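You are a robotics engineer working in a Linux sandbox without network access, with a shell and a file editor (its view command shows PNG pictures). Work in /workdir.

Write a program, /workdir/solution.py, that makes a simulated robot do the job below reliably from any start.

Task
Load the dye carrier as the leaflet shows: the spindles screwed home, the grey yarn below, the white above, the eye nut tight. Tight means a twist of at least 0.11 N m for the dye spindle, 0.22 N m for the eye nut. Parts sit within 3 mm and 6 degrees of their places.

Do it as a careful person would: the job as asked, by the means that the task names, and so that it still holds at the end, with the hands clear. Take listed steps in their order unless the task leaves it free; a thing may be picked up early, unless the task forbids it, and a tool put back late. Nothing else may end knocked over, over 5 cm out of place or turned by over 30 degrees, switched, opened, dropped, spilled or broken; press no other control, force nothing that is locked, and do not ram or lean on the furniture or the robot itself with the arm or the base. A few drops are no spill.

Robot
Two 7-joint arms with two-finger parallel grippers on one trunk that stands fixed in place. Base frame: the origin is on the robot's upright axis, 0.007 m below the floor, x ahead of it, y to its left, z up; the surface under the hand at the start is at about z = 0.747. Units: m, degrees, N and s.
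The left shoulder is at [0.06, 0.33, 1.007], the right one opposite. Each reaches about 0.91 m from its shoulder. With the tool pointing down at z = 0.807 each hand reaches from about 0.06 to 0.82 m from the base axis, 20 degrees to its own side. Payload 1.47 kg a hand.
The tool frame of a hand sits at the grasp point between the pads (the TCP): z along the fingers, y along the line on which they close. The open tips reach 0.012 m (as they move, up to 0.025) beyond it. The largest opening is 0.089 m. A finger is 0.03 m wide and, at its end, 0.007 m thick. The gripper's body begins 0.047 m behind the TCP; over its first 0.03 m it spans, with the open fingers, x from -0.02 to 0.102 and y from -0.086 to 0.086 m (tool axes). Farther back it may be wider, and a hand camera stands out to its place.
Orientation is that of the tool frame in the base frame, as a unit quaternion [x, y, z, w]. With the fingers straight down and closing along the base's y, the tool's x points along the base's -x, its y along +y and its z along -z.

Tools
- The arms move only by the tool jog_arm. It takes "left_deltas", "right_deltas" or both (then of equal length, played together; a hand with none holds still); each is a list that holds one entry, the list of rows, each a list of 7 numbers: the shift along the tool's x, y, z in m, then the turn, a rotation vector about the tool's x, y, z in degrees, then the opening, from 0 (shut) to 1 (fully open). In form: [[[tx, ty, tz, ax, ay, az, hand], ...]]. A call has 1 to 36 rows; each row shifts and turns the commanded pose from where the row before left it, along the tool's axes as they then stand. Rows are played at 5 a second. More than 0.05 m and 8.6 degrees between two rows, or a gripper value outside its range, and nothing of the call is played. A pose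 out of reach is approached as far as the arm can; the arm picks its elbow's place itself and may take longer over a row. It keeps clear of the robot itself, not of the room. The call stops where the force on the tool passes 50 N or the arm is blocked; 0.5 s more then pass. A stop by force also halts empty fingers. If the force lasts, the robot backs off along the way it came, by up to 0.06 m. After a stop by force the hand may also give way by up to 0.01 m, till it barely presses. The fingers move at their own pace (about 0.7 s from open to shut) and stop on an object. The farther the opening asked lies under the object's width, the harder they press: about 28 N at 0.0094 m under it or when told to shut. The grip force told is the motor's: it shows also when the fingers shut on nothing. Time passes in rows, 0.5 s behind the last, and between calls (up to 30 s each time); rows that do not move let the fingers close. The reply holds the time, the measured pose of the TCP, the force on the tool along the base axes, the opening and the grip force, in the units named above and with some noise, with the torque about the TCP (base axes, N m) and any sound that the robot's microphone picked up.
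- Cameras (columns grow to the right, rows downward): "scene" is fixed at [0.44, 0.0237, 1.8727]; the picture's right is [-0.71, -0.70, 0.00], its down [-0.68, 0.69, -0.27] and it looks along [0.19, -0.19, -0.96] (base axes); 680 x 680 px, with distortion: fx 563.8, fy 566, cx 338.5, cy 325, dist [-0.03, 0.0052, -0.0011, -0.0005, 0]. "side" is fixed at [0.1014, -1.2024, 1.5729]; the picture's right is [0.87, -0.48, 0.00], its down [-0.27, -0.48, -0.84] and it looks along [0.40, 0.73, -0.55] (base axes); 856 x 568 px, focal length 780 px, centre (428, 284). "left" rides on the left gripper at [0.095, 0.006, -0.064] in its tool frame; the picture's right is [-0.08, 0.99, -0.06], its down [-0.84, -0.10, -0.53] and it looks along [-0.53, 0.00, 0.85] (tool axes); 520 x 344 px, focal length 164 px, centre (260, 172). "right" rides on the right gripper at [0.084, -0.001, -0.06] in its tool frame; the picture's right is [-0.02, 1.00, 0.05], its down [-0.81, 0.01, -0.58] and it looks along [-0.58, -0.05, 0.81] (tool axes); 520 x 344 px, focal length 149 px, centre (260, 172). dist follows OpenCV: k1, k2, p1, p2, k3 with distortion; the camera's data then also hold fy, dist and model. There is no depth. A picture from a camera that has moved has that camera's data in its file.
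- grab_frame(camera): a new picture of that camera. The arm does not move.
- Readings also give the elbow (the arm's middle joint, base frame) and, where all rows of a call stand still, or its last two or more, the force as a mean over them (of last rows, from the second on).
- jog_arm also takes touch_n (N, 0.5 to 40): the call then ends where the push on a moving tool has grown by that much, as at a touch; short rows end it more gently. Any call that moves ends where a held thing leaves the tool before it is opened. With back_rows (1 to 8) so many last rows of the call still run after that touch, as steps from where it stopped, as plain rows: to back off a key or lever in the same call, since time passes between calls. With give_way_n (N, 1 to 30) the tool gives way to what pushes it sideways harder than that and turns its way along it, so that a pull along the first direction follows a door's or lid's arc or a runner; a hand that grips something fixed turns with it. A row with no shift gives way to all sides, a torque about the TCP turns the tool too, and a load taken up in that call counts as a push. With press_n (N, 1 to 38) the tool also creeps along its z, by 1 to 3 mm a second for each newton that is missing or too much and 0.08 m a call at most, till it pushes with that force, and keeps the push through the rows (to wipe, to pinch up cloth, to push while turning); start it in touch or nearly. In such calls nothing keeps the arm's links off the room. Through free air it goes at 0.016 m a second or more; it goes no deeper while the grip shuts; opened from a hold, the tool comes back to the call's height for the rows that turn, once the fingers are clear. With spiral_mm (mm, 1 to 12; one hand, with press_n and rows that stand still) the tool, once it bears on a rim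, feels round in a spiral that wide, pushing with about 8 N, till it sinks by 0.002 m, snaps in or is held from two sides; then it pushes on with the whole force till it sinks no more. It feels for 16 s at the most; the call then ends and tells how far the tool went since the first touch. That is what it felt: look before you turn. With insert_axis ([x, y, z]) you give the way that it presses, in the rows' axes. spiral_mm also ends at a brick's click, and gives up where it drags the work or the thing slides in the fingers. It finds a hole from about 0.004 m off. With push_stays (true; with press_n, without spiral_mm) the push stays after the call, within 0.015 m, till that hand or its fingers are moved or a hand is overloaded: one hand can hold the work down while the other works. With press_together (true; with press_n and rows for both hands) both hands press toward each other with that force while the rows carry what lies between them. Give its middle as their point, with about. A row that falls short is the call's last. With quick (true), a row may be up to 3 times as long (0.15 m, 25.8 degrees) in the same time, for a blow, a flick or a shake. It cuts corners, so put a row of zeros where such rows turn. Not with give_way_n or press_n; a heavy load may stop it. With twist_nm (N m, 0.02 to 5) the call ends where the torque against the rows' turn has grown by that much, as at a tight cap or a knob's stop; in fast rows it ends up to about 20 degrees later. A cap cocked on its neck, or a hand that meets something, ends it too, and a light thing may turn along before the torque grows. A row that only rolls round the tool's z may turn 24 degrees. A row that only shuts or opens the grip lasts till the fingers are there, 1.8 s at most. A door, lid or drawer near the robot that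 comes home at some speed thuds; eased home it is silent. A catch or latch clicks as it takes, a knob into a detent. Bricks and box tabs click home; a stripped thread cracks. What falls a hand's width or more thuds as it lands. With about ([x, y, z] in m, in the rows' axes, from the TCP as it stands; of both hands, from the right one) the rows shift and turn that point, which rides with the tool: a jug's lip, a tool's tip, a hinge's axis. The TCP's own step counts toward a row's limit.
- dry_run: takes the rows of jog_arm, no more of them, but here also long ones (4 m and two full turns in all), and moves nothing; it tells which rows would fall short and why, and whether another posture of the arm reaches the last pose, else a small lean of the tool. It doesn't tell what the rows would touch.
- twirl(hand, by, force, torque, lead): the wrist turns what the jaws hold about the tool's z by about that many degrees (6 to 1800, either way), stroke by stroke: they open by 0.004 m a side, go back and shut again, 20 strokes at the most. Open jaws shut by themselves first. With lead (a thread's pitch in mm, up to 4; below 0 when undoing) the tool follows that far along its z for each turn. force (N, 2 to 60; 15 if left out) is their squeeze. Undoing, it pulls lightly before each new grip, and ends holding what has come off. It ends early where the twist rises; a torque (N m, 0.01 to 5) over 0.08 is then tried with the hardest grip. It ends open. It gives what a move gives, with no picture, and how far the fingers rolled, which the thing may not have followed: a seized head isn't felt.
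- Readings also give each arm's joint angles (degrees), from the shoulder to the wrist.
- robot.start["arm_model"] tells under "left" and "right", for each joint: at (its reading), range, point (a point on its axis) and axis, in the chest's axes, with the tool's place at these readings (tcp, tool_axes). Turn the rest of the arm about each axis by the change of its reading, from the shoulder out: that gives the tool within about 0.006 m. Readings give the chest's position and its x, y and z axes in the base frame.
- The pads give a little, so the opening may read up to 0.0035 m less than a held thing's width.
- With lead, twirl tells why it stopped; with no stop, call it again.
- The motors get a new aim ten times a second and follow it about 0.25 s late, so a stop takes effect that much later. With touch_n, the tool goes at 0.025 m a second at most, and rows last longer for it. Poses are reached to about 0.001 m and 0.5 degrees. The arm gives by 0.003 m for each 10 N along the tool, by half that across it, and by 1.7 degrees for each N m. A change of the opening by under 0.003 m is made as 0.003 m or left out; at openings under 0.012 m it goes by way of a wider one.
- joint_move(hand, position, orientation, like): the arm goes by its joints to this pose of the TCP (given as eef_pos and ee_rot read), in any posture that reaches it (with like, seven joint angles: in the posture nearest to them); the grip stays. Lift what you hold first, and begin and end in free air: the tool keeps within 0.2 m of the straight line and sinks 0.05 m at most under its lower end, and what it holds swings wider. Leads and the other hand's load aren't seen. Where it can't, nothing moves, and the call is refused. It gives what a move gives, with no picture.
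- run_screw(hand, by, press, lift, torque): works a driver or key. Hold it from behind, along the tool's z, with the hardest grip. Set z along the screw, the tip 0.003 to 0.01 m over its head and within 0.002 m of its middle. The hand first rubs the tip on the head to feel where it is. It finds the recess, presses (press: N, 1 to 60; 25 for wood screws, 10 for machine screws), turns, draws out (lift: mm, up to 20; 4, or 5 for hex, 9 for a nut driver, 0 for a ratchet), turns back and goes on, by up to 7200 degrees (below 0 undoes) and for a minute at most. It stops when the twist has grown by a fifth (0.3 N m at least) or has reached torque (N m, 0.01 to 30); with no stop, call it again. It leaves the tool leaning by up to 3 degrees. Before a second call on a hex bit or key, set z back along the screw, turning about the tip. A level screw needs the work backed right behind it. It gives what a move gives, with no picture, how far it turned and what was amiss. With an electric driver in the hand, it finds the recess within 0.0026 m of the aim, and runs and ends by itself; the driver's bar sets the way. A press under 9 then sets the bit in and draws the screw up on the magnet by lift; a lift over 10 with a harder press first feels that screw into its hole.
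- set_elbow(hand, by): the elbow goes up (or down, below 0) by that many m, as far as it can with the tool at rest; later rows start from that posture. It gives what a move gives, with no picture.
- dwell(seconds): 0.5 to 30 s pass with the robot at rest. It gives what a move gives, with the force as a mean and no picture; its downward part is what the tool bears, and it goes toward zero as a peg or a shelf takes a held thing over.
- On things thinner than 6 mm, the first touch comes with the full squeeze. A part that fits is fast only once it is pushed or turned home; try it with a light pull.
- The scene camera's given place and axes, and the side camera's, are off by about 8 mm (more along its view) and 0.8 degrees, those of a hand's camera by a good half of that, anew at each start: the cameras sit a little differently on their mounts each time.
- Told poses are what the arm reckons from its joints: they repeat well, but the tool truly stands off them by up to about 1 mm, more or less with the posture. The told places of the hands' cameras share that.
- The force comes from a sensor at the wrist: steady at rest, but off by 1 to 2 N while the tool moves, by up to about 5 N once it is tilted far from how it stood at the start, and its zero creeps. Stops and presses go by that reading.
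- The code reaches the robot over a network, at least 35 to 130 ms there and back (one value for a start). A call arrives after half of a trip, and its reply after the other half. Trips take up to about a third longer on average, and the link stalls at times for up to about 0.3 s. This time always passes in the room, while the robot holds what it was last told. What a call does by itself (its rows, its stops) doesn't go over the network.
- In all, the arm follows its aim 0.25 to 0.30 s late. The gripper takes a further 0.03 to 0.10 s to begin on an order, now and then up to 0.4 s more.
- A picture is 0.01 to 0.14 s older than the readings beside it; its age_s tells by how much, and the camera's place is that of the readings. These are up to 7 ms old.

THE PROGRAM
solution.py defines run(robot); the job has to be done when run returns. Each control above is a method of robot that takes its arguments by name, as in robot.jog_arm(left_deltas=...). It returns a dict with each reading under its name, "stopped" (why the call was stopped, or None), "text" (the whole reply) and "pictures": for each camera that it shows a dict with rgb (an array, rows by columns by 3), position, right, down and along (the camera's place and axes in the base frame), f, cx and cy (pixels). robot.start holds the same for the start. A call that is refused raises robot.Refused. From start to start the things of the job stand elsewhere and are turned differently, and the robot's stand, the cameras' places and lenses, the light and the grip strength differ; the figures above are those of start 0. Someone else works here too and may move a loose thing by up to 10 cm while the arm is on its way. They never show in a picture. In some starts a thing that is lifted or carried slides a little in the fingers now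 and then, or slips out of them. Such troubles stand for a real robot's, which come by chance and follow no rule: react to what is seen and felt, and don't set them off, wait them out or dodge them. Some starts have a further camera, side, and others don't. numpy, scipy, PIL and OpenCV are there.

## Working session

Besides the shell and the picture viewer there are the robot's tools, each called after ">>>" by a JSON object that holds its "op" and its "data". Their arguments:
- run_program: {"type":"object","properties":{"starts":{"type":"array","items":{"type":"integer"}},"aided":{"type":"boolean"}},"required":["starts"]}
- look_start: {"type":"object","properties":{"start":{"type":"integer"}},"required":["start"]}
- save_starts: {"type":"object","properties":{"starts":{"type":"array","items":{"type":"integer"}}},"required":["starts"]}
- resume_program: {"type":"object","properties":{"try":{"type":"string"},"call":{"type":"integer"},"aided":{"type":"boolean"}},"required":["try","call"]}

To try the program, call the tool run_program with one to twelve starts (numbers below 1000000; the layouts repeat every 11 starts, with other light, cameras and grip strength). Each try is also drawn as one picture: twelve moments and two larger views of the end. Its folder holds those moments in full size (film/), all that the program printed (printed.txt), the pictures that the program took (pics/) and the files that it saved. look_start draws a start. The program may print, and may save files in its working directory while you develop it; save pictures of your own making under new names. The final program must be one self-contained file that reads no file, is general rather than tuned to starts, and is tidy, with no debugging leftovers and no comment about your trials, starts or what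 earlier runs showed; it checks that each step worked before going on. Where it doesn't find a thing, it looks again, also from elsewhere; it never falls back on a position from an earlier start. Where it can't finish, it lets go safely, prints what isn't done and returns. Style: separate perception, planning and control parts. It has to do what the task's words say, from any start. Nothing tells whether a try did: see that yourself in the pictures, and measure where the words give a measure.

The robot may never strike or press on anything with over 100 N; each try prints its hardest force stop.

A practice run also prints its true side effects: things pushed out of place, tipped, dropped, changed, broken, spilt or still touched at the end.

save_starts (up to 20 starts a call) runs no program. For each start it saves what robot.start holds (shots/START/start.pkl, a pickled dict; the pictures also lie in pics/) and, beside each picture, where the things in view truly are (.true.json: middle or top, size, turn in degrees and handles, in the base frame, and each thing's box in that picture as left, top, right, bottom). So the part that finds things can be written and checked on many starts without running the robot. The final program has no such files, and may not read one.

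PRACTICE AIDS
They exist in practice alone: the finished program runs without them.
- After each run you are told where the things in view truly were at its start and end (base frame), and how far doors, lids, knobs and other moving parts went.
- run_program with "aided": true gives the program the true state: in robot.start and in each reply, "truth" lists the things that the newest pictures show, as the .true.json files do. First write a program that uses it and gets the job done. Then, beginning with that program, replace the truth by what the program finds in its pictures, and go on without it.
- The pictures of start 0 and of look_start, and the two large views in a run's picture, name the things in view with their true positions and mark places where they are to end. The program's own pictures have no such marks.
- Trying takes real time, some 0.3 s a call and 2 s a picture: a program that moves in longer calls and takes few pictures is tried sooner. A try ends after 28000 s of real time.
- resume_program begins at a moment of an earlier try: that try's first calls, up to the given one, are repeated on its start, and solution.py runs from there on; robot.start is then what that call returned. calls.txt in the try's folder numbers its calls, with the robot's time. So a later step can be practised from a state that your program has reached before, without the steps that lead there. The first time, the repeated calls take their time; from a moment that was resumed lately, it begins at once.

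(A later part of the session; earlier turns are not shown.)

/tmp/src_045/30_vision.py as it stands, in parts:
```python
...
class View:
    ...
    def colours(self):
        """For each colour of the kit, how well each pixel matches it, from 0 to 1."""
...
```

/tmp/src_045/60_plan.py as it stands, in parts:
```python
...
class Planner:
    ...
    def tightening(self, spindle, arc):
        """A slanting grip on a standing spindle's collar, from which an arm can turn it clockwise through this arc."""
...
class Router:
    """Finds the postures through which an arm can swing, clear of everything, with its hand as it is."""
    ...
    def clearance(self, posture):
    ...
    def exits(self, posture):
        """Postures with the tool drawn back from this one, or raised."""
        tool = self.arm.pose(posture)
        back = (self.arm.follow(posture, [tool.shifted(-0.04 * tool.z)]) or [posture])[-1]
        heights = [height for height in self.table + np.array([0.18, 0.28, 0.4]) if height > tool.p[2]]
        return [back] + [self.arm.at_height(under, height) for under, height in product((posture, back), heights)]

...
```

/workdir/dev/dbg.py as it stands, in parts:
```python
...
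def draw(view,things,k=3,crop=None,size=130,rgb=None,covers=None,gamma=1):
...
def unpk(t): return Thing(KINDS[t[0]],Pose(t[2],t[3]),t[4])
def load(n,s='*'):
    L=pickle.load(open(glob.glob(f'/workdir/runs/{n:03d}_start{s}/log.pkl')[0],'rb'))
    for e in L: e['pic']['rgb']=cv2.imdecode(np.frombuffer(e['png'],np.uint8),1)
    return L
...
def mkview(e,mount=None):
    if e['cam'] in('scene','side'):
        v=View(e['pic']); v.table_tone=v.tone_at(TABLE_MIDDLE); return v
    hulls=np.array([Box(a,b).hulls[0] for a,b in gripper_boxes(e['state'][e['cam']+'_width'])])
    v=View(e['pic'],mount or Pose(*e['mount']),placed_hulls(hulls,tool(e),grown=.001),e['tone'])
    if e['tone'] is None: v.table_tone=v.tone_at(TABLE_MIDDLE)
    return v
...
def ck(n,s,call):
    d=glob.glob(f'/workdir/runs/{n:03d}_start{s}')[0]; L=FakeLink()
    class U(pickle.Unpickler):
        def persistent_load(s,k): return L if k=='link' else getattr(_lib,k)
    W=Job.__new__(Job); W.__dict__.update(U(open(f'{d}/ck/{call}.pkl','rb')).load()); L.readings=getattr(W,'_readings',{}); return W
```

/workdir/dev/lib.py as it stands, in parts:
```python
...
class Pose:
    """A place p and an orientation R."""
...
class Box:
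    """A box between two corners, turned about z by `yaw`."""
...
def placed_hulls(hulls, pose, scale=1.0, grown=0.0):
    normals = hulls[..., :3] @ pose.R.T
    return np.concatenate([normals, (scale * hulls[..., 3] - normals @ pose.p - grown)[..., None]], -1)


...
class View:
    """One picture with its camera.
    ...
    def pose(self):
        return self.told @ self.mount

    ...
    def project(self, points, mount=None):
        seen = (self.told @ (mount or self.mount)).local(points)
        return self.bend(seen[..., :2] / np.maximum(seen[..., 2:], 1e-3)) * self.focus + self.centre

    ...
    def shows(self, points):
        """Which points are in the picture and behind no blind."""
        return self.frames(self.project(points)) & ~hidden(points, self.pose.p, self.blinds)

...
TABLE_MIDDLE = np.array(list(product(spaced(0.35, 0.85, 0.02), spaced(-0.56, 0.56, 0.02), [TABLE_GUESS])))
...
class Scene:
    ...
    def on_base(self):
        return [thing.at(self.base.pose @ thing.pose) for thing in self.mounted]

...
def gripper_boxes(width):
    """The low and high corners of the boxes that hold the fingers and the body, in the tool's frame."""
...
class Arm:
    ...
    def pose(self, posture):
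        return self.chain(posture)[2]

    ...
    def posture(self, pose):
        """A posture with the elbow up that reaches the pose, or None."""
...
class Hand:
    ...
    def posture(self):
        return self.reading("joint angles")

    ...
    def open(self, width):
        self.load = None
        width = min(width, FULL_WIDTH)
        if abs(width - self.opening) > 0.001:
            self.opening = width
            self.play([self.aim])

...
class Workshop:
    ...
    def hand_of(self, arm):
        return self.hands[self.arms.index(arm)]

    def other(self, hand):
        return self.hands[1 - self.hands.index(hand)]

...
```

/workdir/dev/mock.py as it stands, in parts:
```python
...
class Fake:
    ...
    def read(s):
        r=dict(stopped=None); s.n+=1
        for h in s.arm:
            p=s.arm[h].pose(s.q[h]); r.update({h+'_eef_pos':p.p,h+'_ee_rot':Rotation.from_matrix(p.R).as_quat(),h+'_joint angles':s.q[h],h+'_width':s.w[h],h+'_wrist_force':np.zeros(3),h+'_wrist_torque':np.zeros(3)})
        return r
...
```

```bash
cd /workdir && cat src/30_vision.py; python - <<'P'
exec(open('dev/dbg.py').read())
L=load(45,69)
rows=[]
for i in (1,4):
    v=mkview(L[i]); 
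    st=(v.colours['steel']*255).astype(np.uint8)
    rows.append(np.hstack([L[i]['pic']['rgb'],np.dstack([st]*3)]))
    print(v.table_tone)
cv2.imwrite('v/a.png',np.vstack(rows)[...,::-1])
P
```

```text
# ======================================================================================================================
# Perception: pictures
# ======================================================================================================================

DIRECTIONS = 12
EDGE_CONTRAST = 0.04


class View:
    """One picture with its camera.

    `mount` corrects the camera's told pose, in the camera's own axes.  `blinds` are the hulls of what is known to
    be in the way.  Colours are judged against the table's, `table_tone`.
    """

    def __init__(self, picture, mount=Pose(), blinds=None, table_tone=None):
        u, _, vt = np.linalg.svd(np.column_stack([picture[key] for key in ("right", "down", "along")]))
        self.told = Pose(picture["position"], u @ vt)
        self.mount = mount
        self.focus = np.array([picture["f"], picture.get("fy", picture["f"])], float)
        self.centre = np.array([picture["cx"], picture["cy"]]) - 0.5
        self.distortion = np.array(picture.get("dist", np.zeros(5)), float)
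        self.tone = np.log(cv2.GaussianBlur(np.asarray(picture["rgb"], np.float32), (0, 0), 0.7) + 8)
        self.size = np.array(self.tone.shape[1::-1])
        self.blinds = np.zeros((0, FACETS + 2, 4)) if blinds is None else blinds
        self.table_tone = table_tone

    @property
    def pose(self):
        return self.told @ self.mount

    def bend(self, xy):
        k1, k2, p1, p2, k3 = self.distortion
        x, y = xy[..., 0], xy[..., 1]
        r2 = x * x + y * y
        gain = 1 + r2 * (k1 + r2 * (k2 + r2 * k3))
        return np.stack([x * gain + 2 * p1 * x * y + p2 * (r2 + 2 * x * x),
                         y * gain + 2 * p2 * x * y + p1 * (r2 + 2 * y * y)], -1)

    def project(self, points, mount=None):
        seen = (self.told @ (mount or self.mount)).local(points)
        return self.bend(seen[..., :2] / np.maximum(seen[..., 2:], 1e-3)) * self.focus + self.centre

    def on_plane(self, pixels, z):
        """Where the rays of these pixels meet the level plane at height z."""
        target = xy = (np.asarray(pixels, float) - self.centre) / self.focus
        for _ in range(4):
            xy = xy + target - self.bend(xy)
        pose = self.pose
        rays = np.concatenate([xy, np.ones_like(xy[..., :1])], -1) @ pose.R.T
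        return pose.p + rays * (z - pose.p[2]) / np.minimum(rays[..., 2:], -1e-3)

    def frames(self, pixels, border=3):
        return np.all((pixels >= border) & (pixels < self.size - 1 - border), axis=-1)

    def shows(self, points):
        """Which points are in the picture and behind no blind."""
        return self.frames(self.project(points)) & ~hidden(points, self.pose.p, self.blinds)

    def pixels_per_metre(self, point):
        return self.focus[0] / max(self.pose.local(point)[2], 0.02)

    def tone_at(self, points):
        """The median colour at these points."""
        columns, rows = np.rint(self.project(points[self.shows(points)])).astype(int).T
        return np.median(self.tone[rows, columns], axis=0)

    @cached_property
    def colours(self):
        """For each colour of the kit, how well each pixel matches it, from 0 to 1."""
        r, g, b = np.moveaxis(self.tone - self.table_tone, 2, 0)
        light, red, blue = (r + g + b) / 3, r - g, b - (r + g) / 2
        neutral, core = ramp(blue - 0.7 * red, 0.04, 0.1), ramp(blue, 0.5, 0.7)
        around = cv2.medianBlur(np.clip(100 * light + 160, 0, 255).astype(np.uint8), 61) / 100 - 1.6
        glint = ramp(np.abs(light - around), 0.2, 0.4) * ramp(blue, -0.3, -0.2)
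        return {
            "table": ramp(np.hypot(red, blue), 0.12, 0.08) * ramp(light, -0.9, -0.7),
            "core": core,
            "orange": ramp(red, 0.24, 0.34) * ramp(blue, -0.2, -0.35),
            "yellow": ramp(red, 0.36, 0.28) * ramp(blue, -0.22, -0.38),
            "black": ramp(light, -0.55, -0.85) * (1 - core),
            "white": np.maximum(neutral * ramp(light, -0.25, 0.05), core),
            "grey": np.maximum(neutral * ramp(light, 0.1, -0.1), core),
            "steel": neutral * (1 - core),
            "polished": np.maximum(neutral, glint) * (1 - core),
            "skylit": np.maximum(neutral, 0.35 * glint) * (1 - core),
            "wood": (1 - neutral) * ramp(blue, -0.45, -0.35) * ramp(light, -0.45, -0.2),
            "print": ramp(cv2.blur(self.edges.max(0), (51, 51)), 0.1, 0.55),
            "hole": ramp(cv2.morphologyEx(light, cv2.MORPH_BLACKHAT, disc(6)), 0.25, 0.45),
        }

    @cached_property
    def relief(self):
        """Lightness and two colour differences, in which edges are sought."""
        r, g, b = np.moveaxis(np.exp(self.tone) / 140, 2, 0)
        return np.dstack([(r + g + b) / 3, r - g, 1.5 * (b - (r + g) / 2)])

    @cached_property
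    def edges(self):
        """For each direction, how clearly an edge faces that way at or beside each pixel."""
        gx, gy = (cv2.Sobel(self.relief, -1, *order, scale=1 / 8) for order in ((1, 0), (0, 1)))
        xx, xy, yy = (cv2.GaussianBlur((a * b).sum(2), (0, 0), 0.7) for a, b in ((gx, gx), (gx, gy), (gy, gy)))
        strength = np.sqrt(np.hypot(xx - yy, 2 * xy))
        strength = strength ** 2 / (strength ** 2 + (EDGE_CONTRAST / 2) ** 2)
        facing = np.arctan2(2 * xy, xx - yy) / 2
        maps = [strength * ramp(np.abs(np.cos(facing - np.pi * k / DIRECTIONS)), 0.85, 0.97) for k in range(DIRECTIONS)]
        return np.array([(m + cv2.dilate(m, np.ones((3, 3), np.uint8))) / 2 for m in maps])

    def outline(self, thing, covers=None):
        """The visible outline of a thing: points in its own frame, their pixels, and the normals in the picture."""
        eye = self.pose.p
        local, tangents = thing.kind.shape.outline(thing.pose.local(eye) / thing.scale)
        points = thing.point(local)
        pixels = self.project(points)
        along = self.project(points + 0.0005 * tangents @ thing.pose.R.T) - pixels
        hulls = [thing.hulls(-0.0003), self.blinds] + ([] if covers is None else [covers])
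        keep = self.frames(pixels) & ~hidden(points, eye, np.concatenate(hulls))
        return local[keep], pixels[keep], unit(along[keep])[:, ::-1] * (1, -1)

    def silhouette(self, thing, grown=0):
        """The mask of the pixels that a thing covers, grown by so many pixels."""
        mask = np.zeros(self.tone.shape[:2], np.uint8)
        for solid in thing.kind.shape.solids:
            pixels = np.clip(self.project(thing.point(solid.skin)), -2000, 2000)
            cv2.fillConvexPoly(mask, cv2.convexHull(np.rint(pixels).astype(np.int32)), 1)
        return cv2.dilate(mask, disc(grown)) > 0

    def nearest_edges(self, pixels, normals, reach):
        """How far along each normal the likeliest edge lies, and how clear it is."""
        steps = np.arange(-reach - 1, reach + 1.01, 0.5)
        line = pixels[:, None] + steps[:, None] * normals[:, None]
        aside = normals[:, None, ::-1] * (1, -1)
        profile = np.mean([cv2.remap(self.relief, (line + k * aside).astype(np.float32), None, cv2.INTER_CUBIC,
                                     borderMode=cv2.BORDER_REPLICATE) for k in (-0.8, 0, 0.8)], axis=0)
        slope = norm(profile[:, 2:] - profile[:, :-2])
        before, here, after, steps = slope[:, :-2], slope[:, 1:-1], slope[:, 2:], steps[2:-2]
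        merit = np.sqrt(here) * ((here >= before) & (here > after)) * np.exp(-0.7 * (steps / reach) ** 2)
        best = np.arange(len(pixels)), merit.argmax(1)
        before, here, after = before[best], here[best], after[best]
        between = np.clip((before - after) / np.minimum(before - 2 * here + after, -1e-9), -1, 1) / 4
        return steps[best[1]] + between, ramp(here, EDGE_CONTRAST / 4, EDGE_CONTRAST) * (merit[best] > 0)


def disc(radius):
    return cv2.getStructuringElement(cv2.MORPH_ELLIPSE, (2 * int(radius) + 1,) * 2)


def window_means(maps, layers, pixels, reach):
    """The mean of the maps at these pixels, for each shift of the pixels within `reach`."""
    first = np.rint(pixels).astype(int) - reach
    corner, span = first.min(0), 2 * reach + 1
    columns, rows = (np.arange(a, b) for a, b in zip(corner, first.max(0) + span))
    patch = maps[:, np.clip(rows, 0, maps.shape[1] - 1)[:, None], np.clip(columns, 0, maps.shape[2] - 1)]
    total = np.zeros(span[::-1], np.float32)
    for layer, (column, row) in zip(layers, first - corner):
        total += patch[layer, row:row + span[1], column:column + span[0]]
    return total / len(first)


def match(view, thing, paint, reach, covers=None):
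    """Slides a thing's picture by up to `reach` pixels each way; gives it where its edges and `paint` fit best."""
    reach = np.broadcast_to(reach, 2)
    _, pixels, normals = view.outline(thing, covers)
    skin = thing.skin
    skin = (thing.middle + 0.9 * (skin - thing.middle))[::len(skin) // 100 + 1]
    skin = skin[view.shows(skin)]
    if len(pixels) < 15 or len(skin) < 15:
        return replace(thing, score=0.0)
    some = slice(None, None, len(pixels) // 200 + 1)
    layers = np.rint(np.arctan2(normals[some, 1], normals[some, 0]) * DIRECTIONS / np.pi).astype(int) % DIRECTIONS
    edge = window_means(view.edges, layers, pixels[some], reach)
    colour = window_means(paint[None], np.zeros(len(skin), int), view.project(skin), reach)
    score = edge * np.sqrt(colour)
    row, column = np.unravel_index(score.argmax(), score.shape)
    middle = view.on_plane(view.project(thing.middle) - reach + (column, row), thing.middle[2])
    return replace(thing, pose=thing.pose.shifted(middle - thing.middle), score=float(score[row, column]))


def core_share(view, thing):
    """How much of the middle of a standing package's upper face has the blue of its core."""
    face = thing.middle + thing.height / 2 * Z + 0.008 * rim(0.008, EDGE_STEP)
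    columns, rows = np.clip(np.rint(view.project(face)).astype(int), 0, view.size - 1).T
    return float(view.colours["core"][rows, columns].mean())


def match_any(view, guesses, paint, reach, covers=None):
    """Of several guesses at how one thing lies, the one that matches well and leaves little paint around it.

    Wood is judged by its match alone, since the table around it may have the same paint.
    """
    def merit(thing):
        if thing.kind.colour == "wood":
            return thing.score
        around = view.silhouette(thing, 6) & ~view.silhouette(thing, 2)
        return thing.score * (1.2 - paint[around].sum() / max(around.sum(), 1))

    found = [match(view, thing, paint, reach, covers) for thing in guesses]
    for thing in found:
        if thing.kind.shape is PACKAGE:
            thing.score *= ramp(core_share(view, thing), 0, 0.3) if thing.stands else 0.7
    return max(sorted(found, key=lambda thing: thing.score)[-12:], key=merit)


def match_near(view, guesses, distance, covers=None):
    """Seeks a thing within this distance of where it is guessed to be.

    A spindle is told from its own shadow by its upper side, which mirrors the light from above.
    """
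    kind, reach = guesses[0].kind, int(min(distance * view.pixels_per_metre(guesses[0].middle), 70)) + 1
    return match_any(view, guesses, view.colours["skylit" if kind is SPINDLE else kind.colour], reach, covers)


@dataclass(frozen=True)
class Slack:
    """How far a fit may expect to be off: along and about three axes, in scale, and in the camera's mount."""
    shift: tuple = (0.01, 0.01, 0)
    turn: tuple = (0, 0, 0)
    scale: float = 0.0
    mount: tuple = (0, 0, 0, 0, 0, 0)

    @property
    def spread(self):
        return np.array([*self.shift, *self.turn, self.scale, *self.mount])


def fit(views, thing, slack, reaches=(3, 2, 1.5), frame=None, covers=None):
    """Moves a thing till its outline lies on the edges in the views.

    The slack is along the axes of `frame`.  Where it frees the camera's mount, the views get the mount found.
    The thing's score becomes the share of its visible outline that lies on an edge.
    """
    spread, frame = slack.spread, np.eye(3) if frame is None else frame
    free = np.flatnonzero(spread)

    def state(x):
        full = np.zeros(len(spread))
        full[free] = x * spread[free]
        pose = thing.pose.turned(rotation(frame @ full[3:6]), thing.middle).shifted(frame @ full[:3])
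        return replace(thing, pose=pose, scale=thing.scale * (1 + full[6])), Pose(full[7:10], rotation(full[10:]))

    def misses(x):
        moved, change = state(x)
        return np.concatenate([((view.project(moved.point(local), mount @ change) - edge) * normals).sum(1)
                               for view, mount, local, edge, normals in pairs])

    x, mounts = np.zeros(len(free)), [view.mount for view in views]
    for reach in reaches:
        pairs, clarity = [], []
        for view, mount in zip(views, mounts):
            local, pixels, normals = view.outline(state(x)[0], covers)
            if len(local):
                offsets, clear = view.nearest_edges(pixels, normals, reach)
                pairs.append((view, mount, local, pixels + offsets[:, None] * normals, normals))
                clarity.append(clear)
        if sum(map(len, clarity)) < 12:
            return replace(thing, score=0.0)
        clarity, miss = np.concatenate(clarity), misses(x)
        slopes = np.column_stack([(misses(x + 0.01 * way) - miss) / 0.01 for way in np.eye(len(x))])
        step = np.zeros(len(x))
        for _ in range(6):
            weighted = slopes.T * clarity / (1 + ((miss + slopes @ step) / (0.35 * reach)) ** 2)
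            step = np.linalg.solve(weighted @ slopes + np.eye(len(x)), -weighted @ miss - x)
        x = x + step
        for view, mount in zip(views, mounts):
            view.mount = mount @ state(x)[1]
    return replace(state(x)[0], score=float(np.mean(clarity * (np.abs(misses(x)) < 1))))
[5.569  5.5678 5.5214]
[5.569  5.5679 5.5267]
```

View /workdir/v/a.png

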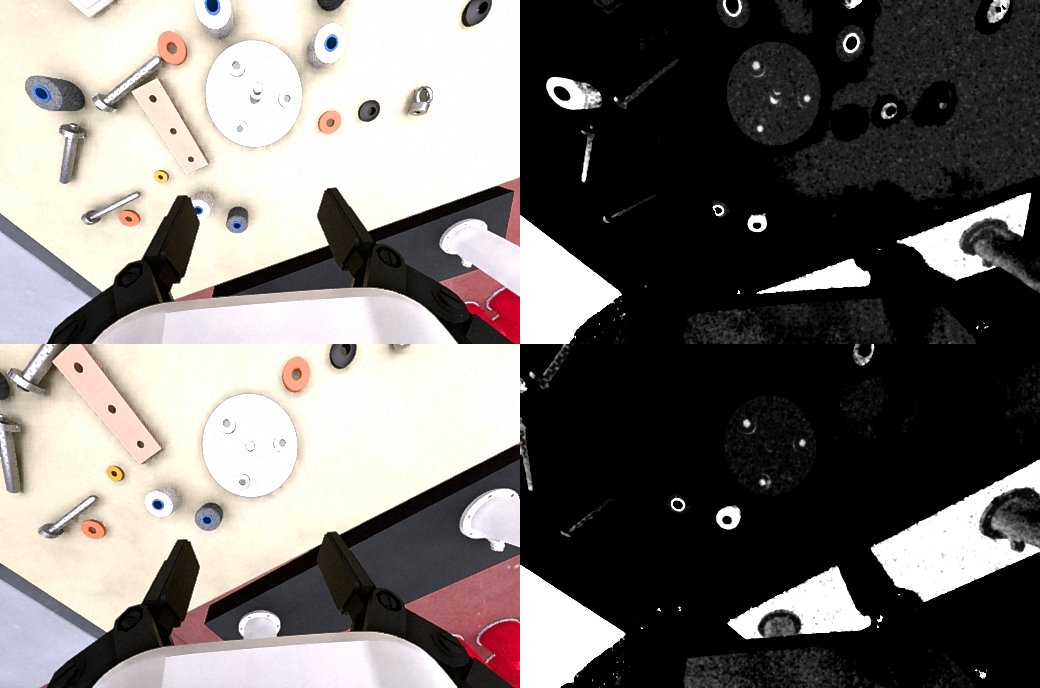

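```bash
cd /workdir && cat > dev/expo.py <<'P'
exec(open('dev/dbg.py').read())
rows=[]
for d in sorted(glob.glob('shots/*/start.pkl'),key=lambda s:int(s.split('/')[1])):
    S=pickle.load(open(d,'rb'))
    for c in('scene','left','right'):
        p=S['pictures'][c]; v=View(p)
        if c!='scene':
            hulls=np.array([Box(a,b).hulls[0] for a,b in gripper_boxes(S[c+'_width'])])
            v=View(p,Pose(),placed_hulls(hulls,Pose(S[c+'_eef_pos'],Rotation.from_quat(S[c+'_ee_rot']).as_matrix()),grown=.005))
        P=TABLE_MIDDLE[v.shows(TABLE_MIDDLE)]; x,y=np.rint(v.project(P)).astype(int).T
        rgb=np.exp(v.tone[y,x])-8
        rows.append((int(d.split('/')[1]),c,np.median(rgb,0).round(),(rgb.max(1)>249).mean()))
for cs in(('scene',),('left','right')):
    R=sorted([r for r in rows if r[1] in cs],key=lambda r:-r[2].sum())
    print(cs,len(R)); 
    for r in R[:10]+R[-3:]: print('  ',r[0],r[1],r[2],round(r[3],2))
P
python dev/expo.py
```

```text
('scene',) 80
   69 scene [218. 206. 171.] 0.02
   5 scene [204. 191. 177.] 0.08
   70 scene [194. 194. 165.] 0.01
   61 scene [196. 196. 155.] 0.05
   77 scene [201. 185. 155.] 0.08
   55 scene [205. 191. 141.] 0.01
   17 scene [178. 176. 170.] 0.04
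   31 scene [192. 180. 148.] 0.02
   12 scene [174. 180. 164.] 0.05
   68 scene [201. 171. 144.] 0.11
   54 scene [129. 118. 106.] 0.0
   13 scene [131. 128.  92.] 0.0
   50 scene [118. 108.  90.] 0.0
('left', 'right') 160
   69 left [254. 253. 235.] 0.79
   39 left [245. 227. 214.] 0.37
   26 right [222. 214. 173.] 0.04
   19 right [223. 202. 173.] 0.01
   70 right [210. 208. 178.] 0.01
   12 right [190. 207. 183.] 0.01
   70 left [203. 203. 174.] 0.0
   30 right [209. 190. 180.] 0.01
   76 right [212. 199. 161.] 0.02
   69 right [207. 196. 167.] 0.0
   41 right [127. 121. 106.] 0.0
   75 left [121. 127. 105.] 0.0
   13 left [136. 119.  94.] 0.0
```

```bash
cd /workdir && grep -n "^class \|^def \|    def " src/60_plan.py | tr '\n' ';' | sed 's/    def / /g' | cut -c1-2500; echo; sed -n '/^class Router/,/^class [A-Q]/p' src/60_plan.py src/50_arm.py | head -120
```

```text
16:class Grasp:;24: hover(self):;27: likeness(self, other):;33:class Plan:;41:def cheapest(options, assess, patience=np.inf):;58:def pinch(low, depth, closing, down, pitch):;71:def grasps_at(tips, width, cost):;77:def ring_grasps(thing, pitches):;86:def lying_grasps(thing, station, radius, depth, square, cost=0.0):;99:def star_grasps(thing, pitches):;110:def top_grip(thing):;119:def top_grasps(thing, yaws):;126:def grasps(thing, square):;143:def resting_axis(thing, leaning):;150:def crowding(clearance):;156:class Planner:;167: stand(self):;173: cloud(self, *but):;177: workers(self):;181: takers(self, thing):;186: blockers(self, planning, point, staying):;198: reach(self, arm, poses, cloud):;207: is_covered(self, thing):;213: grasp(self, thing, arms, square, near=None):;221:     assess(grasp):;238:     cost(grasp):;244: placing(self, arm, load, width, targets, lift, near, cloud, suits=lambda target: True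):;246:     assess(target):;259: wound_back(self, arm, load, targets):;264: free_places(self, radius, arms, keep_clear=()):;281: setting_down(self, arm, posture, load, width, keep_clear, share):;299:     suits(target):;304: base_way(self):;314:     way_cost(way):;329: sliding(self, goal):;340:     assess(grasp):;353: passing(self, giver, posture, load, width, taker):;371:     assess(option):;390: tightening(self, spindle, arc):;398:     assess(grasp):;413: viewing(self, arm, point, lean, yaw, distance):;421: lookouts(self, near):;435:class Router:;438: __init__(self, arm, width, load, cloud, table):;442: clearance(self, posture):;451: is_clear(self, a, b, margin):;458: lowered(self, posture):;463: low_way(self, start, goal, margin):;476: exits(self, posture):;483: shortest(self, start, goal, stops, margin):;502: route(self, start, goal):;

class Router:
    """Finds the postures through which an arm can swing, clear of everything, with its hand as it is."""

    def __init__(self, arm, width, load, cloud, table):
        self.arm, self.width, self.load, self.cloud, self.table = arm, width, load, cloud, table
        self.tree = cKDTree(cloud)

    def clearance(self, posture):
        arm, pose = self.arm, self.arm.pose(posture)
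        clear = min(arm.hand_clearance(pose, self.width, self.cloud), lowest(arm.boxes(self.width), pose) - self.table,
                    arm.limb_clearance(posture, self.cloud, self.table))
        if self.load is None:
            return clear
        skin = pose.apply(self.load.skin[::5])
        return min(clear, self.tree.query(skin, distance_upper_bound=FAR)[0].min(), skin[:, 2].min() - self.table)

    def is_clear(self, a, b, margin):
        """Whether a leg keeps the margin, but for its ends, which may lie closer to things."""
        first, last, span = self.clearance(a), self.clearance(b), max(np.abs(b - a).max(), 1)
        return all(self.clearance(a + (b - a) * done / span)
                   >= min(margin, 0.7 * first + 0.001 * done, 0.7 * last + 0.001 * (span - done))
                   for done in spaced(0, span, 3)[1:-1])

    def lowered(self, posture):
        tool = self.arm.pose(posture)
        foot = min(self.load.at(tool @ self.load.pose).foot, lowest(self.arm.boxes(self.width), tool))
        return self.arm.at_height(posture, tool.p[2] - foot + self.table + CARRYING_HEIGHT)

    def low_way(self, start, goal, margin):
        """A way on which the load stays low for as long as it can, so that it won't fall far; or None."""
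        end = self.arm.pose(goal).p
        span = norm(level(end - self.arm.pose(start).p))
        for rest in np.arange(0.08, min(span - 0.06, 0.3), 0.06):
            low = self.lowered(goal + (start - goal) * rest / span)
            up = self.arm.at_height(low, max(end[2], self.arm.pose(low).p[2]))
            for stops in ([low], [low, up], [self.lowered(start), low, up]):
                if min(map(self.clearance, stops)) > margin and \
                        all(self.is_clear(a, b, margin) for a, b in zip([start, *stops], [*stops, goal])):
                    return [*stops, goal]
        return None

    def exits(self, posture):
        """Postures with the tool drawn back from this one, or raised."""
        tool = self.arm.pose(posture)
        back = (self.arm.follow(posture, [tool.shifted(-0.04 * tool.z)]) or [posture])[-1]
        heights = [height for height in self.table + np.array([0.18, 0.28, 0.4]) if height > tool.p[2]]
        return [back] + [self.arm.at_height(under, height) for under, height in product((posture, back), heights)]

    def shortest(self, start, goal, stops, margin):
        """The shortest clear way by any of these stops, or None.  A leg is tested when it comes into question."""
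        stops = np.array([start, goal, *(stop for stop in stops if self.clearance(stop) > margin)])
        lengths, tested = norm(stops[:, None] - stops) + 30, set()
        while True:
            onward, legs, at = dijkstra(lengths, indices=1, return_predecessors=True)[1], [], 0
            if onward[0] < 0:
                return None
            while at != 1:
                legs.append((at, onward[at]))
                at = onward[at]
            for a, b in legs:
                if (a, b) not in tested and not self.is_clear(stops[a], stops[b], margin):
                    lengths[a, b] = lengths[b, a] = np.inf
                    break
                tested.add((a, b))
            else:
                return [stops[b] for _, b in legs]

    def route(self, start, goal):
        """A way with room to spare if there is one, else a roundabout and closer one, else None."""
        way = self.load and self.low_way(start, goal, 0.03) or self.shortest(start, goal, [], 0.03)
        if way:
            return way
        stops = self.exits(start) + self.exits(goal)
        stops += [np.array([end[0], *PARKED[1:6], end[6]]) for end in (start, (start + goal) / 2, goal)]
        scattered = np.random.default_rng(0).normal(np.tile([start, goal, *stops], (3, 1)), 12)
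        return (self.shortest(start, goal, stops, 0.03)
                or self.shortest(start, goal, [*stops, *np.clip(scattered, self.arm.low, self.arm.high)], 0.015))
# ======================================================================================================================
# Planning: the arms and the room that they need
# ======================================================================================================================

FULL_WIDTH = 0.0888
PAD_HALF = 0.015
PALM = 0.047
WRIST = 0.247
LIMIT_MARGIN = np.array([5, 5, 5, 5, 5, 5, 6])
JOINT_EASE = np.array([1, 1, 0.25, 1, 0.7, 1, 1])
LIMB_RADII = (0.065, 0.06, 0.048)
FAR = 0.05


def finger_tip(width):
    """How far beyond the TCP the fingers end; they swing forward as they close."""
    return np.sqrt(0.055 ** 2 - (width / 2 - 0.0089) ** 2) - 0.030


def gripper_boxes(width):
    """The low and high corners of the boxes that hold the fingers and the body, in the tool's frame."""
    tip, side = finger_tip(width), width / 2
    finger = np.array([[(-PAD_HALF, side, tip - 0.018), (PAD_HALF, side + 0.0075, tip)],
                       [(-0.016, side, tip - 0.045), (0.016, side + 0.016, tip - 0.018)],
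                       [(-0.019, side, tip - 0.062), (0.019, side + 0.032, tip - 0.045)],
                       [(-0.022, side, -0.095), (0.022, 0.058 + 0.37 * width, tip - 0.062)]])
    body = np.array([[(-0.024, -0.055, -0.065), (0.024, 0.055, -PALM)],
                     [(-0.030, -0.058, -0.085), (0.030, 0.058, -0.065)],
                     [(-0.041, -0.058, -0.160), (0.041, 0.058, -0.085)],
                     [(-0.058, -0.022, -0.130), (0.0, 0.022, -0.082)]])
    return np.concatenate([finger, np.sort(finger * (1, -1, 1), axis=1), body])


def box_distances(boxes, points):
    """The distance of each point from the nearest box; below zero inside."""
    out = np.abs(points[:, None] - boxes.mean(1)) - (boxes[:, 1] - boxes[:, 0]) / 2
    return (norm(np.maximum(out, 0)) + np.minimum(out.max(2), 0)).min(1)


def lowest(boxes, pose):
    """The height of the boxes' lowest corner."""
    return pose.p[2] + (boxes * pose.R[2]).min(1).sum(1).min()
```

```bash
cd /workdir && sed -n '16,56p;156,302p;390,412p' src/60_plan.py; python - <<'P'
exec(open('dev/dbg.py').read())
import os
print(sorted(os.listdir('runs/045_start74/ck')))
W=ck(45,74,'304m'); sp=W.scene.on_base[-1]
plan=W.planner.tightening(sp,30); h=W.hand_of(plan.arm)
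print(h.side,plan.posture.round(),plan.cost,plan.option.pose.p,plan.option.pose.z)
cloud=np.vstack([W.planner.cloud(),W.other(h).bulk]); R=Router(h.arm,h.width,None,cloud,W.scene.table)
print(R.clearance(plan.posture),[round(R.clearance(e),3) for e in R.exits(plan.posture)])
for e in R.exits(plan.posture): print(e.round(),h.arm.pose(e).p,[round(R.clearance(plan.posture+(e-plan.posture)*t),3) for t in np.linspace(0,1,8)])
P
```

```text
class Grasp:
    """A pose of the tool, the width of what it takes there, and the opening with which it comes."""
    pose: Pose
    width: float
    opening: float
    cost: float

    @property
    def hover(self):
        return self.pose.shifted(HOVER * unit(Z - 2 * self.pose.z))

    def likeness(self, other):
        """From 0 to 1, how nearly the fingers come down in the same places in two grasps."""
        return ramp(norm(self.pose.p - other.pose.p), 0.04, 0.005) * ramp(abs(self.pose.y @ other.pose.y), 0.6, 1)


@dataclass
class Plan:
    """An option that was chosen, the arm for it, and the posture in which that arm begins."""
    option: object
    arm: Arm
    posture: np.ndarray
    cost: float


def cheapest(options, assess, patience=np.inf):
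    """The cheapest plan, or the cheapest of the first so many that are found.

    Options are (cost, option); assess(option) gives its plans, with what they cost on top.
    """
    best = None
    for cost, option in sorted(options, key=lambda entry: entry[0]):
        if best is not None and (cost >= best.cost or patience <= 0):
            break
        for plan in assess(option):
            plan.cost += cost
            patience -= 1
            if best is None or plan.cost < best.cost:
                best = plan
    return best

class Planner:
    """Chooses grasps, places and ways through the scene as it is known, but for the things that it is `ignoring`.

    It shuns grasps like those that have `failed`.
    """
    scene: Scene
    arms: list
    failed: list
    ignoring: tuple = ()

    @cached_property
    def stand(self):
        """Points on the arms' columns and on the pole between them."""
        pole = np.mean([arm.shoulder for arm in self.arms], axis=0)
        columns = [tube(arm.shoulder - 0.27 * Z, arm.shoulder, 0.07) for arm in self.arms]
        return np.vstack([tube(pole - 0.27 * Z, pole + 0.6 * Z, 0.025), *columns])

    def cloud(self, *but):
        return np.vstack([self.stand] + [thing.skin for thing in self.scene.things([*but, *self.ignoring])])

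    @property
    def workers(self):
        """The arms that reach all of the base."""
        return [arm for arm in self.arms if norm(level(self.scene.base.pose.p - arm.shoulder)) < WORK_REACH + 0.02]

    def takers(self, thing):
        """The arms that may fetch a part: a worker if it stands, else the one that can pass it on to a worker."""
        workers = self.workers or self.arms
        return workers if thing.stands else [self.arms[1 - self.arms.index(arm)] for arm in workers]

    def blockers(self, planning, point, staying):
        """As few loose parts near a point as have to go for planning(planner) to give a plan."""
        near = [thing for thing in self.scene.loose if thing not in staying and norm(thing.middle - point) < 0.3]
        near.sort(key=lambda thing: -norm(thing.middle - point))
        if not near or planning(replace(self, ignoring=near)) is None:
            return []
        for thing in list(near):
            fewer = [other for other in near if other is not thing]
            if fewer and planning(replace(self, ignoring=fewer)) is not None:
                near = fewer
        return near

    def reach(self, arm, poses, cloud):
        """The postures in which an arm passes through these poses with its limbs clear, or None."""
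        posture = arm.posture(poses[0]) if all(map(arm.may_reach, poses)) else None
        postures = None if posture is None else arm.follow(posture, poses)
        if postures is None or min(posture[3] for posture in postures) < LEAST_ELBOW:
            return None
        clear = min(arm.limb_clearance(posture, cloud, self.scene.table) for posture in postures[::-3])
        return postures if clear > 0.01 else None

    def is_covered(self, thing):
        """Whether another loose part lies over a thing."""
        over = [other.skin for other in self.scene.loose if other not in self.ignoring
                and other.is_near(thing) and other.middle[2] > thing.middle[2] + 0.004]
        return any(hidden(skin, thing.middle - 10 * Z, thing.hulls(-0.001)).any() for skin in over)

    def grasp(self, thing, arms, square, near=None):
        """The best way for one of the arms to take a thing; if the arm is `near` it in a posture, one from there."""
        if self.is_covered(thing):
            return None
        cloud, own, table = self.cloud(thing), thing.skin, self.scene.table
        cloud = cloud[norm(cloud - thing.middle) < 0.45]
        here = None if near is None else arms[0].pose(near)

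        def assess(grasp):
            way = [grasp.hover, grasp.pose, grasp.pose.shifted(0.015 * Z)]
            able = [arm for arm in arms
                    if arm.may_reach(grasp.pose) and lowest(arm.camera_boxes, grasp.pose) > table + 0.008]
            if not able or min(lowest(gripper_boxes(gap), grasp.pose) for gap in (grasp.width, grasp.opening)) < table:
                return
            if box_distances(gripper_boxes(grasp.width), grasp.pose.local(own)).min() < -0.0015:
                return
            for arm in able:
                clear = min(arm.hand_clearance(grasp.pose, grasp.width, cloud),
                            *(arm.hand_clearance(grasp.pose.toward(grasp.hover, share), grasp.opening, cloud)
                              for share in (0, 0.2, 0.5, 1)))
                postures = self.reach(arm, way, cloud) if clear > 0.001 else None
                if postures is not None:
                    strain = abs(postures[0][6]) / 400 + norm(level(grasp.pose.p - arm.shoulder)) / 2
                    yield Plan(grasp, arm, postures[0], crowding(clear) + strain * (near is None))

        def cost(grasp):
            turn = here.gap(grasp.pose)[1] / 60 if here else 0
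            return grasp.cost + turn + 3 * sum(grasp.likeness(other) for other in self.failed)

        return cheapest([(cost(grasp), grasp) for grasp in grasps(thing, square)], assess)

    def placing(self, arm, load, width, targets, lift, near, cloud, suits=lambda target: True):
        """The best of the target poses (cost, pose) for a held thing, to be reached from `lift` above."""
        def assess(target):
            pose = target @ load.pose.inverse()
            above = pose.shifted(lift * Z)
            if not arm.may_reach(above) or lowest(arm.boxes(width + 0.006), pose) < self.scene.table - 0.002:
                return
            clear = min(arm.hand_clearance(pose.toward(above, share), width + 0.012, cloud) for share in (0, 0.5, 1))
            postures = self.reach(arm, [above, pose], cloud) if clear > 0.002 else None
            if postures is not None and suits(target):
                strain = np.abs(postures[0] - near).max() / 300 + ramp(abs(postures[0][6]), 130, 170)
                yield Plan(target, arm, postures[0], crowding(clear / 2) + strain)

        return cheapest(targets, assess, patience=len(targets) if len(targets) < 50 else 6)

    def wound_back(self, arm, load, targets):
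        """The targets, at a cost that is the lower the more room the wrist has to turn a thread in from there."""
        postures = [(arm.posture(target @ load.pose.inverse()), target) for _, target in targets]
        return [(-arm.roll_room(posture)[1] / 15, target) for posture, target in postures if posture is not None]

    def free_places(self, radius, arms, keep_clear=()):
        """Places (cost, point) on the table with room for a thing of this radius, which all these arms reach well.

        `keep_clear` lists strips that have to stay free, each by its two ends and half its width.
        """
        scene, base = self.scene, self.scene.base
        places = np.array(list(product(spaced(0.3, 0.7, 0.02), spaced(-0.56, 0.56, 0.02), [scene.table])))
        room = cKDTree(self.cloud()[:, :2]).query(places[:, :2])[0]
        for a, b, half_width in [(base.pose.p, base.pose.p, base.radius + 0.02), *keep_clear]:
            room = np.minimum(room, segment_distances(level(places), level(a), level(b)) - half_width)
        inside = np.array([scene.edge_distance(place) for place in places])
        reach = np.array([norm(level(places - arm.shoulder)) for arm in arms])
        good = (room > radius + 0.012) & (inside > radius + 0.05) & (reach.max(0) < 0.64) & (reach.min(0) > 0.33)
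        cost = 3 * ramp(room - radius, 0.06, 0.012) + ramp(inside - radius, 0.15, 0.05)
        cost += ramp(norm(places - base.pose.p), 0.3, 0.15)
        return list(zip(cost[good], places[good]))

    def setting_down(self, arm, posture, load, width, keep_clear, share):
        """Where to lay a held thing so that it can be fetched, tipped by this share of the way to how it would lie."""
        tool, table = arm.pose(posture), self.scene.table
        tool = tool.turned(swing(tool.z, -Z))
        held = load.at(tool @ load.pose)
        tip = rotation_vector(swing(held.pose.z, resting_axis(held, -tool.x)))
        takers = self.takers(held.turned(rotation(tip)))
        held = held.turned(rotation(share * tip)).resting_on(table)
        radius = norm(level(held.skin - held.middle)).max()
        places = self.free_places(radius, [arm] if arm in takers else [arm, *takers], keep_clear)
        places = sorted(((cost + 2 * norm(level(place - held.middle)), place) for cost, place in places),
                        key=lambda entry: entry[0])
        targets = []
        for (cost, place), turn in product(places[:120], (0, 25, -25, 50, -50, 90, -90, 135, -135, 180)):
            follow = bearing(place - arm.shoulder) - bearing(held.middle - arm.shoulder)
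            laid = held.turned(rotation((follow + turn) * Z)).shifted(level(place - held.middle))
            targets.append((cost + abs(turn) / 100, laid.pose))

        def suits(target):
            return share < 1 or self.grasp(load.at(target), takers, True) is not None

        return self.placing(arm, load, width, targets, HOVER, posture, self.cloud(), suits)
    def tightening(self, spindle, arc):
        """A slanting grip on a standing spindle's collar, from which an arm can turn it clockwise through this arc."""
        collar, width = spindle.point((STUD_LENGTH + COLLAR_TOP) / 2 * Z), 2 * COLLAR_RADIUS * spindle.scale
        cloud = self.cloud()
        cloud = cloud[(norm(cloud - collar) > 0.03) & (norm(cloud - collar) < 0.55)]
        options = [(cost, grasps_at(pinch(collar - 0.004 * Z, 0.01, heading(yaw), -Z, pitch), width, 0)[0])
                   for yaw in range(0, 360, 6) for pitch, cost in ((-46, 0), (-54, 0.2), (70, 0.6))]

        def assess(grasp):
            sweep = [grasp.pose.turned(rotation(-angle * Z), collar) for angle in spaced(0, arc, 10)]
            way = [grasp.hover, *sweep]
            for arm in self.workers:
                if not arm.may_reach(grasp.hover) or lowest(arm.boxes(width), grasp.pose) < self.scene.table + 0.004:
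                    continue
                clear = min(arm.hand_clearance(pose, grasp.opening, cloud)
                            for pose in [grasp.pose.toward(grasp.hover, 0.5), *way])
                postures = self.reach(arm, way, cloud) if clear > 0.002 else None
                if postures is not None:
                    strain = ramp(postures[0][3], 125, 160) + 2 * ramp(abs(postures[0][2]), 20, 60)
                    yield Plan(grasp, arm, postures[0], crowding(clear) + strain + np.ptp(postures, axis=0).max() / 60)

        return cheapest(options, assess)

['0.pkl', '125.pkl', '160.pkl', '195.pkl', '21.pkl', '215.pkl', '266.pkl', '301.pkl', '304m.pkl', '305m.pkl', '306m.pkl', '307m.pkl', '308m.pkl', '309.pkl', '309m.pkl']
left [ 73.  51.  -2.  65. -31.  97. -43.] 0.6432760237742774 [ 0.3787 -0.1151  0.7918] [ 0.3597  0.623  -0.6947]
0.010370856659867173 [np.float64(-0.001), np.float64(0.01), np.float64(0.004), np.float64(-0.01), np.float64(-0.002), np.float64(-0.01), np.float64(-0.021)]
[ 75.  56.  -2.  53. -31. 104. -45.] [ 0.3449 -0.1735  0.8838] [np.float64(0.01), np.float64(0.009), np.float64(0.007), np.float64(0.006), np.float64(0.005), np.float64(0.003), np.float64(0.001), np.float64(-0.001)]
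[ 74.  48.  -2.  62. -32. 103. -46.] [ 0.3593 -0.1486  0.9144] [np.float64(0.01), np.float64(0.01), np.float64(0.01), np.float64(0.009), np.float64(0.009), np.float64(0.009), np.float64(0.009), np.float64(0.01)]
[ 74.  48.  -2.  46. -34. 116. -55.] [ 0.3593 -0.1486  1.0144] [np.float64(0.01), np.float64(0.009), np.float64(0.008), np.float64(0.008), np.float64(0.008), np.float64(0.006), np.float64(0.005), np.float64(0.004)]
[ 77.  28.  -2.  58. -36. 123. -57.] [ 0.3169 -0.0808  1.1344] [np.float64(0.01), np.float64(0.008), np.float64(0.004), np.float64(0.002), np.float64(-0.001), np.float64(-0.005), np.float64(-0.007), np.float64(-0.01)]
[ 75.  55.  -2.  50. -31. 108. -47.] [ 0.3449 -0.1735  0.9144] [np.float64(0.01), np.float64(0.009), np.float64(0.007), np.float64(0.005), np.float64(0.003), np.float64(0.002), np.float64(-0.0), np.float64(-0.002)]
[ 77.  41.  -2.  57. -32. 114. -50.] [ 0.3252 -0.1387  1.0144] [np.float64(0.01), np.float64(0.007), np.float64(0.005), np.float64(0.002), np.float64(-0.001), np.float64(-0.003), np.float64(-0.006), np.float64(-0.01)]
[ 79.  36.  -2.  47. -37. 128. -58.] [ 0.3055 -0.1039  1.1344] [np.float64(0.01), np.float64(0.006), np.float64(0.002), np.float64(-0.003), np.float64(-0.008), np.float64(-0.01), np.float64(-0.016), np.float64(-0.021)]
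```

```bash
cd /workdir && ./tm 45 77 700 792 | grep "CHECKPOINT\|SEE\|shuts_on\|lay_down/open\|MISHAP" | cut -c1-150; grep SURVEY runs/045_start77/trace.txt | tail -2 | sed 's/spacer[^ ]* //g; s/cone[^ ]* //g; s/white[^ ]* //g; s/grey[^ ]* //g'; sed -n '99,109p' src/60_plan.py
```

```text
706 1267.7 r shift/lay_down/open 0.6579 -0.3292 0.7755 F -0.1 -0.1 0.6 w 0.0296 q7 38.3 
   SEE True star plate m=[0.6854, -0.3471, 0.7523] yaw=26.7 z=[0.058, -0.038, 0.998] sc=0.87 moved [5.4, -3.2, 0.0] err [-13.6, -6.1, 3.3]
713 1277.6 r pick/grip/shuts_on 0.659 -0.33 0.7724 F -0.5 0.0 0.6 w 0.0179 q7 33.7 
719 1286.7 r shift/lay_down/open 0.654 -0.3264 0.7726 F 0.2 0.0 0.6 w 0.0296 q7 33.5 
   SEE True star plate m=[0.68, -0.344, 0.7522] yaw=26.9 z=[0.057, -0.038, 0.998] sc=0.86 moved [-0.0, -0.2, 0.0] err [-14.0, -7.0, 3.2]
727 1297.9 r pick/grip/shuts_on 0.6538 -0.3265 0.7723 F 0.0 -0.1 0.5 w 0.0179 q7 33.3 
732 1306.4 r shift/lay_down/open 0.6544 -0.3266 0.7724 F 0.0 0.2 0.6 w 0.0296 q7 33.1 
   SEE True star plate m=[0.6802, -0.3437, 0.7522] yaw=27.1 z=[0.057, -0.037, 0.998] sc=0.88 moved [0.2, 0.2, 0.0] err [-13.8, -6.7, 3.2]
741 1318.2 r pick/grip/shuts_on 0.6541 -0.3267 0.7723 F -0.5 0.0 1.2 w 0.0179 q7 33.0 
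747 1327.5 r shift/lay_down/open 0.6541 -0.3271 0.7722 F 0.2 0.0 0.6 w 0.0296 q7 32.8 
   SEE True star plate m=[0.6802, -0.3441, 0.7522] yaw=27.2 z=[0.057, -0.037, 0.998] sc=0.88 moved [0.2, -0.2, 0.0] err [-13.8, -7.1, 3.2]
756 1339.6 r pick/grip/shuts_on 0.6538 -0.3274 0.7724 F 0.4 0.1 0.7 w 0.0179 q7 32.6 
762 1348.9 r shift/lay_down/open 0.6539 -0.3272 0.7724 F 0.1 0.1 0.9 w 0.0296 q7 32.5 
   SEE True star plate m=[0.68, -0.3441, 0.7522] yaw=27.3 z=[0.056, -0.036, 0.998] sc=0.87 moved [0.0, -0.2, 0.0] err [-14.0, -7.1, 3.2]
771 1360.7 r pick/grip/shuts_on 0.6538 -0.3271 0.7726 F -0.4 0.3 0.6 w 0.0179 q7 31.9 
777 1370.2 r shift/lay_down/open 0.6539 -0.3272 0.7723 F 0.1 0.2 0.7 w 0.0296 q7 31.8 
MISHAP there is no way to take a star plate
   SEE True star plate m=[0.6796, -0.3438, 0.7491] yaw=27.6  sc=0.94 moved [2.9, -5.9, -14.8] err [-13.4, -6.8, 0.1]
792 1400.3 r pick/grip/shuts_on 0.653 -0.3271 0.7726 F 0.0 0.1 0.8 w 0.0179 q7 32.5 
   SURVEY base(0.48,-0.07,0.93) washer(0.63,0.30,1.00) plate(0.76,-0.49,0.91) nut(0.51,-0.59,0.82) leaflet(1.01,-0.15,0.90) rack(0.73,0.06,0.88) block(0.76,-0.51,0.62)
   SURVEY base(0.48,-0.07,0.78) washer(0.63,0.30,0.99) plate(0.68,-0.34,0.93) nut(0.51,-0.59,0.81) leaflet(1.00,-0.14,0.98) rack(0.73,0.06,0.89) block(0.76,-0.51,1.00)
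def star_grasps(thing, pitches):
    for yaw, side, pitch in product(SEAT_BEARINGS, (1, -1), pitches):
        arm = thing.pose.R @ heading(yaw)
        foot = thing.middle + 0.032 * thing.scale * arm - thing.height / 2 * Z
        for under in (-FLOOR_GAP, 0.01 if pitch else 0.004):
            tips = pinch(foot - under * Z, thing.height + under, side * np.cross(Z, arm), -Z, pitch)
            cost = (abs(pitch) / 10 if under > 0 else abs(pitch) / 4 + 0.5) + 2 * (side < 0)
            for grasp in grasps_at(tips, 2 * STAR_ARM * thing.scale, cost):
                yield replace(grasp, opening=grasp.opening + 0.008)
```

```bash
cd /workdir && ./tm 45 77 680 706 | grep "CHECKPOINT\|SEE\|shuts_on\|lay_down/feel\|MISHAP\|PIC" | cut -c1-150; sed -n '126,153p' src/60_plan.py; python - <<'P'
exec(open('dev/dbg.py').read())
L=load(45,77)
idx=[i for i,e in enumerate(L) if 685<e['n']<712 and e['cam']=='right']
ims=[]
for i in idx:
    e=L[i]; v=mkview(e); st=[unpk(t) for t in e['things'] if t[0]=='star plate']
    if st: ims.append(draw(v,st,k=2,crop=st[0].middle,size=220,rgb=e['pic']['rgb']))
cv2.imwrite('v/a.png',np.hstack(ims[-3:])[...,::-1])
P
```

```text
681 PIC 83 right thread_on/bring_over/look
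689 PIC 84 right stack/look
CHECKPOINT 689 step 23 stack star plate
692 PIC 85 right pick/look_from/look
   SEE True star plate m=[0.7547, -0.4865, 0.7637] yaw=15.7  sc=0.96 moved [-1.0, -1.0, 0.0] err [-15.3, -3.5, 0.7]
699 1257.0 r pick/grip/shuts_on 0.734 -0.4669 0.7848 F -0.1 0.6 0.6 w 0.0179 q7 38.4 
704 1265.0 r shift/lay_down/feel 0.6573 -0.3294 0.7781 F -0.1 -0.1 -1.0 w 0.0179 q7 38.0 
705 1266.6 r shift/lay_down/feel 0.6578 -0.3292 0.7753 F 0.1 -0.1 -0.6 w 0.0179 q7 38.3  ST 5: TOUCH
def grasps(thing, square):
    """The ways to take a thing.  Only `square` ones hold it so that it can be mounted, or passed on upright."""
    pitches = (0,) if square else PITCHES
    if thing.kind is SPINDLE:
        return [grasp for station in spaced(0.045, 0.085 if square else 0.125, 0.01)
                for grasp in lying_grasps(thing, station, ROD_RADIUS, 0.007, square, 60 * abs(station - 0.055))]
    if thing.kind is STAR:
        return star_grasps(thing, pitches) if thing.propping < 3 or not square else []
    if thing.kind is NUT:
        return top_grasps(thing, (0, 180)) if thing.stands else lying_grasps(thing, 0.002, NUT_RADIUS, 0.008, square)
    if thing.stands:
        return ring_grasps(thing, pitches)
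    if thing.kind is CONE:
        return ring_grasps(thing, (46, 54) if square else PITCHES)
    return lying_grasps(thing, PACKAGE.height / 2, PACKAGE.radius, 0.01, square)


def resting_axis(thing, leaning):
    """The direction of a thing's z in its nearest way of lying.  If it has no lean, it tips toward `leaning`."""
    z = thing.pose.z
    tilt = np.radians(min([tilt for tilt, _ in thing.kind.rests], key=lambda tilt: abs(tilt - angle_between(z, Z))))
    return np.cos(tilt) * Z + np.sin(tilt) * unit(level(leaning if abs(z[2]) > 0.97 else z))


def crowding(clearance):
    """The cost of coming this close to something."""
    return 2.5 * ramp(clearance, 0.009, 0.001)
```

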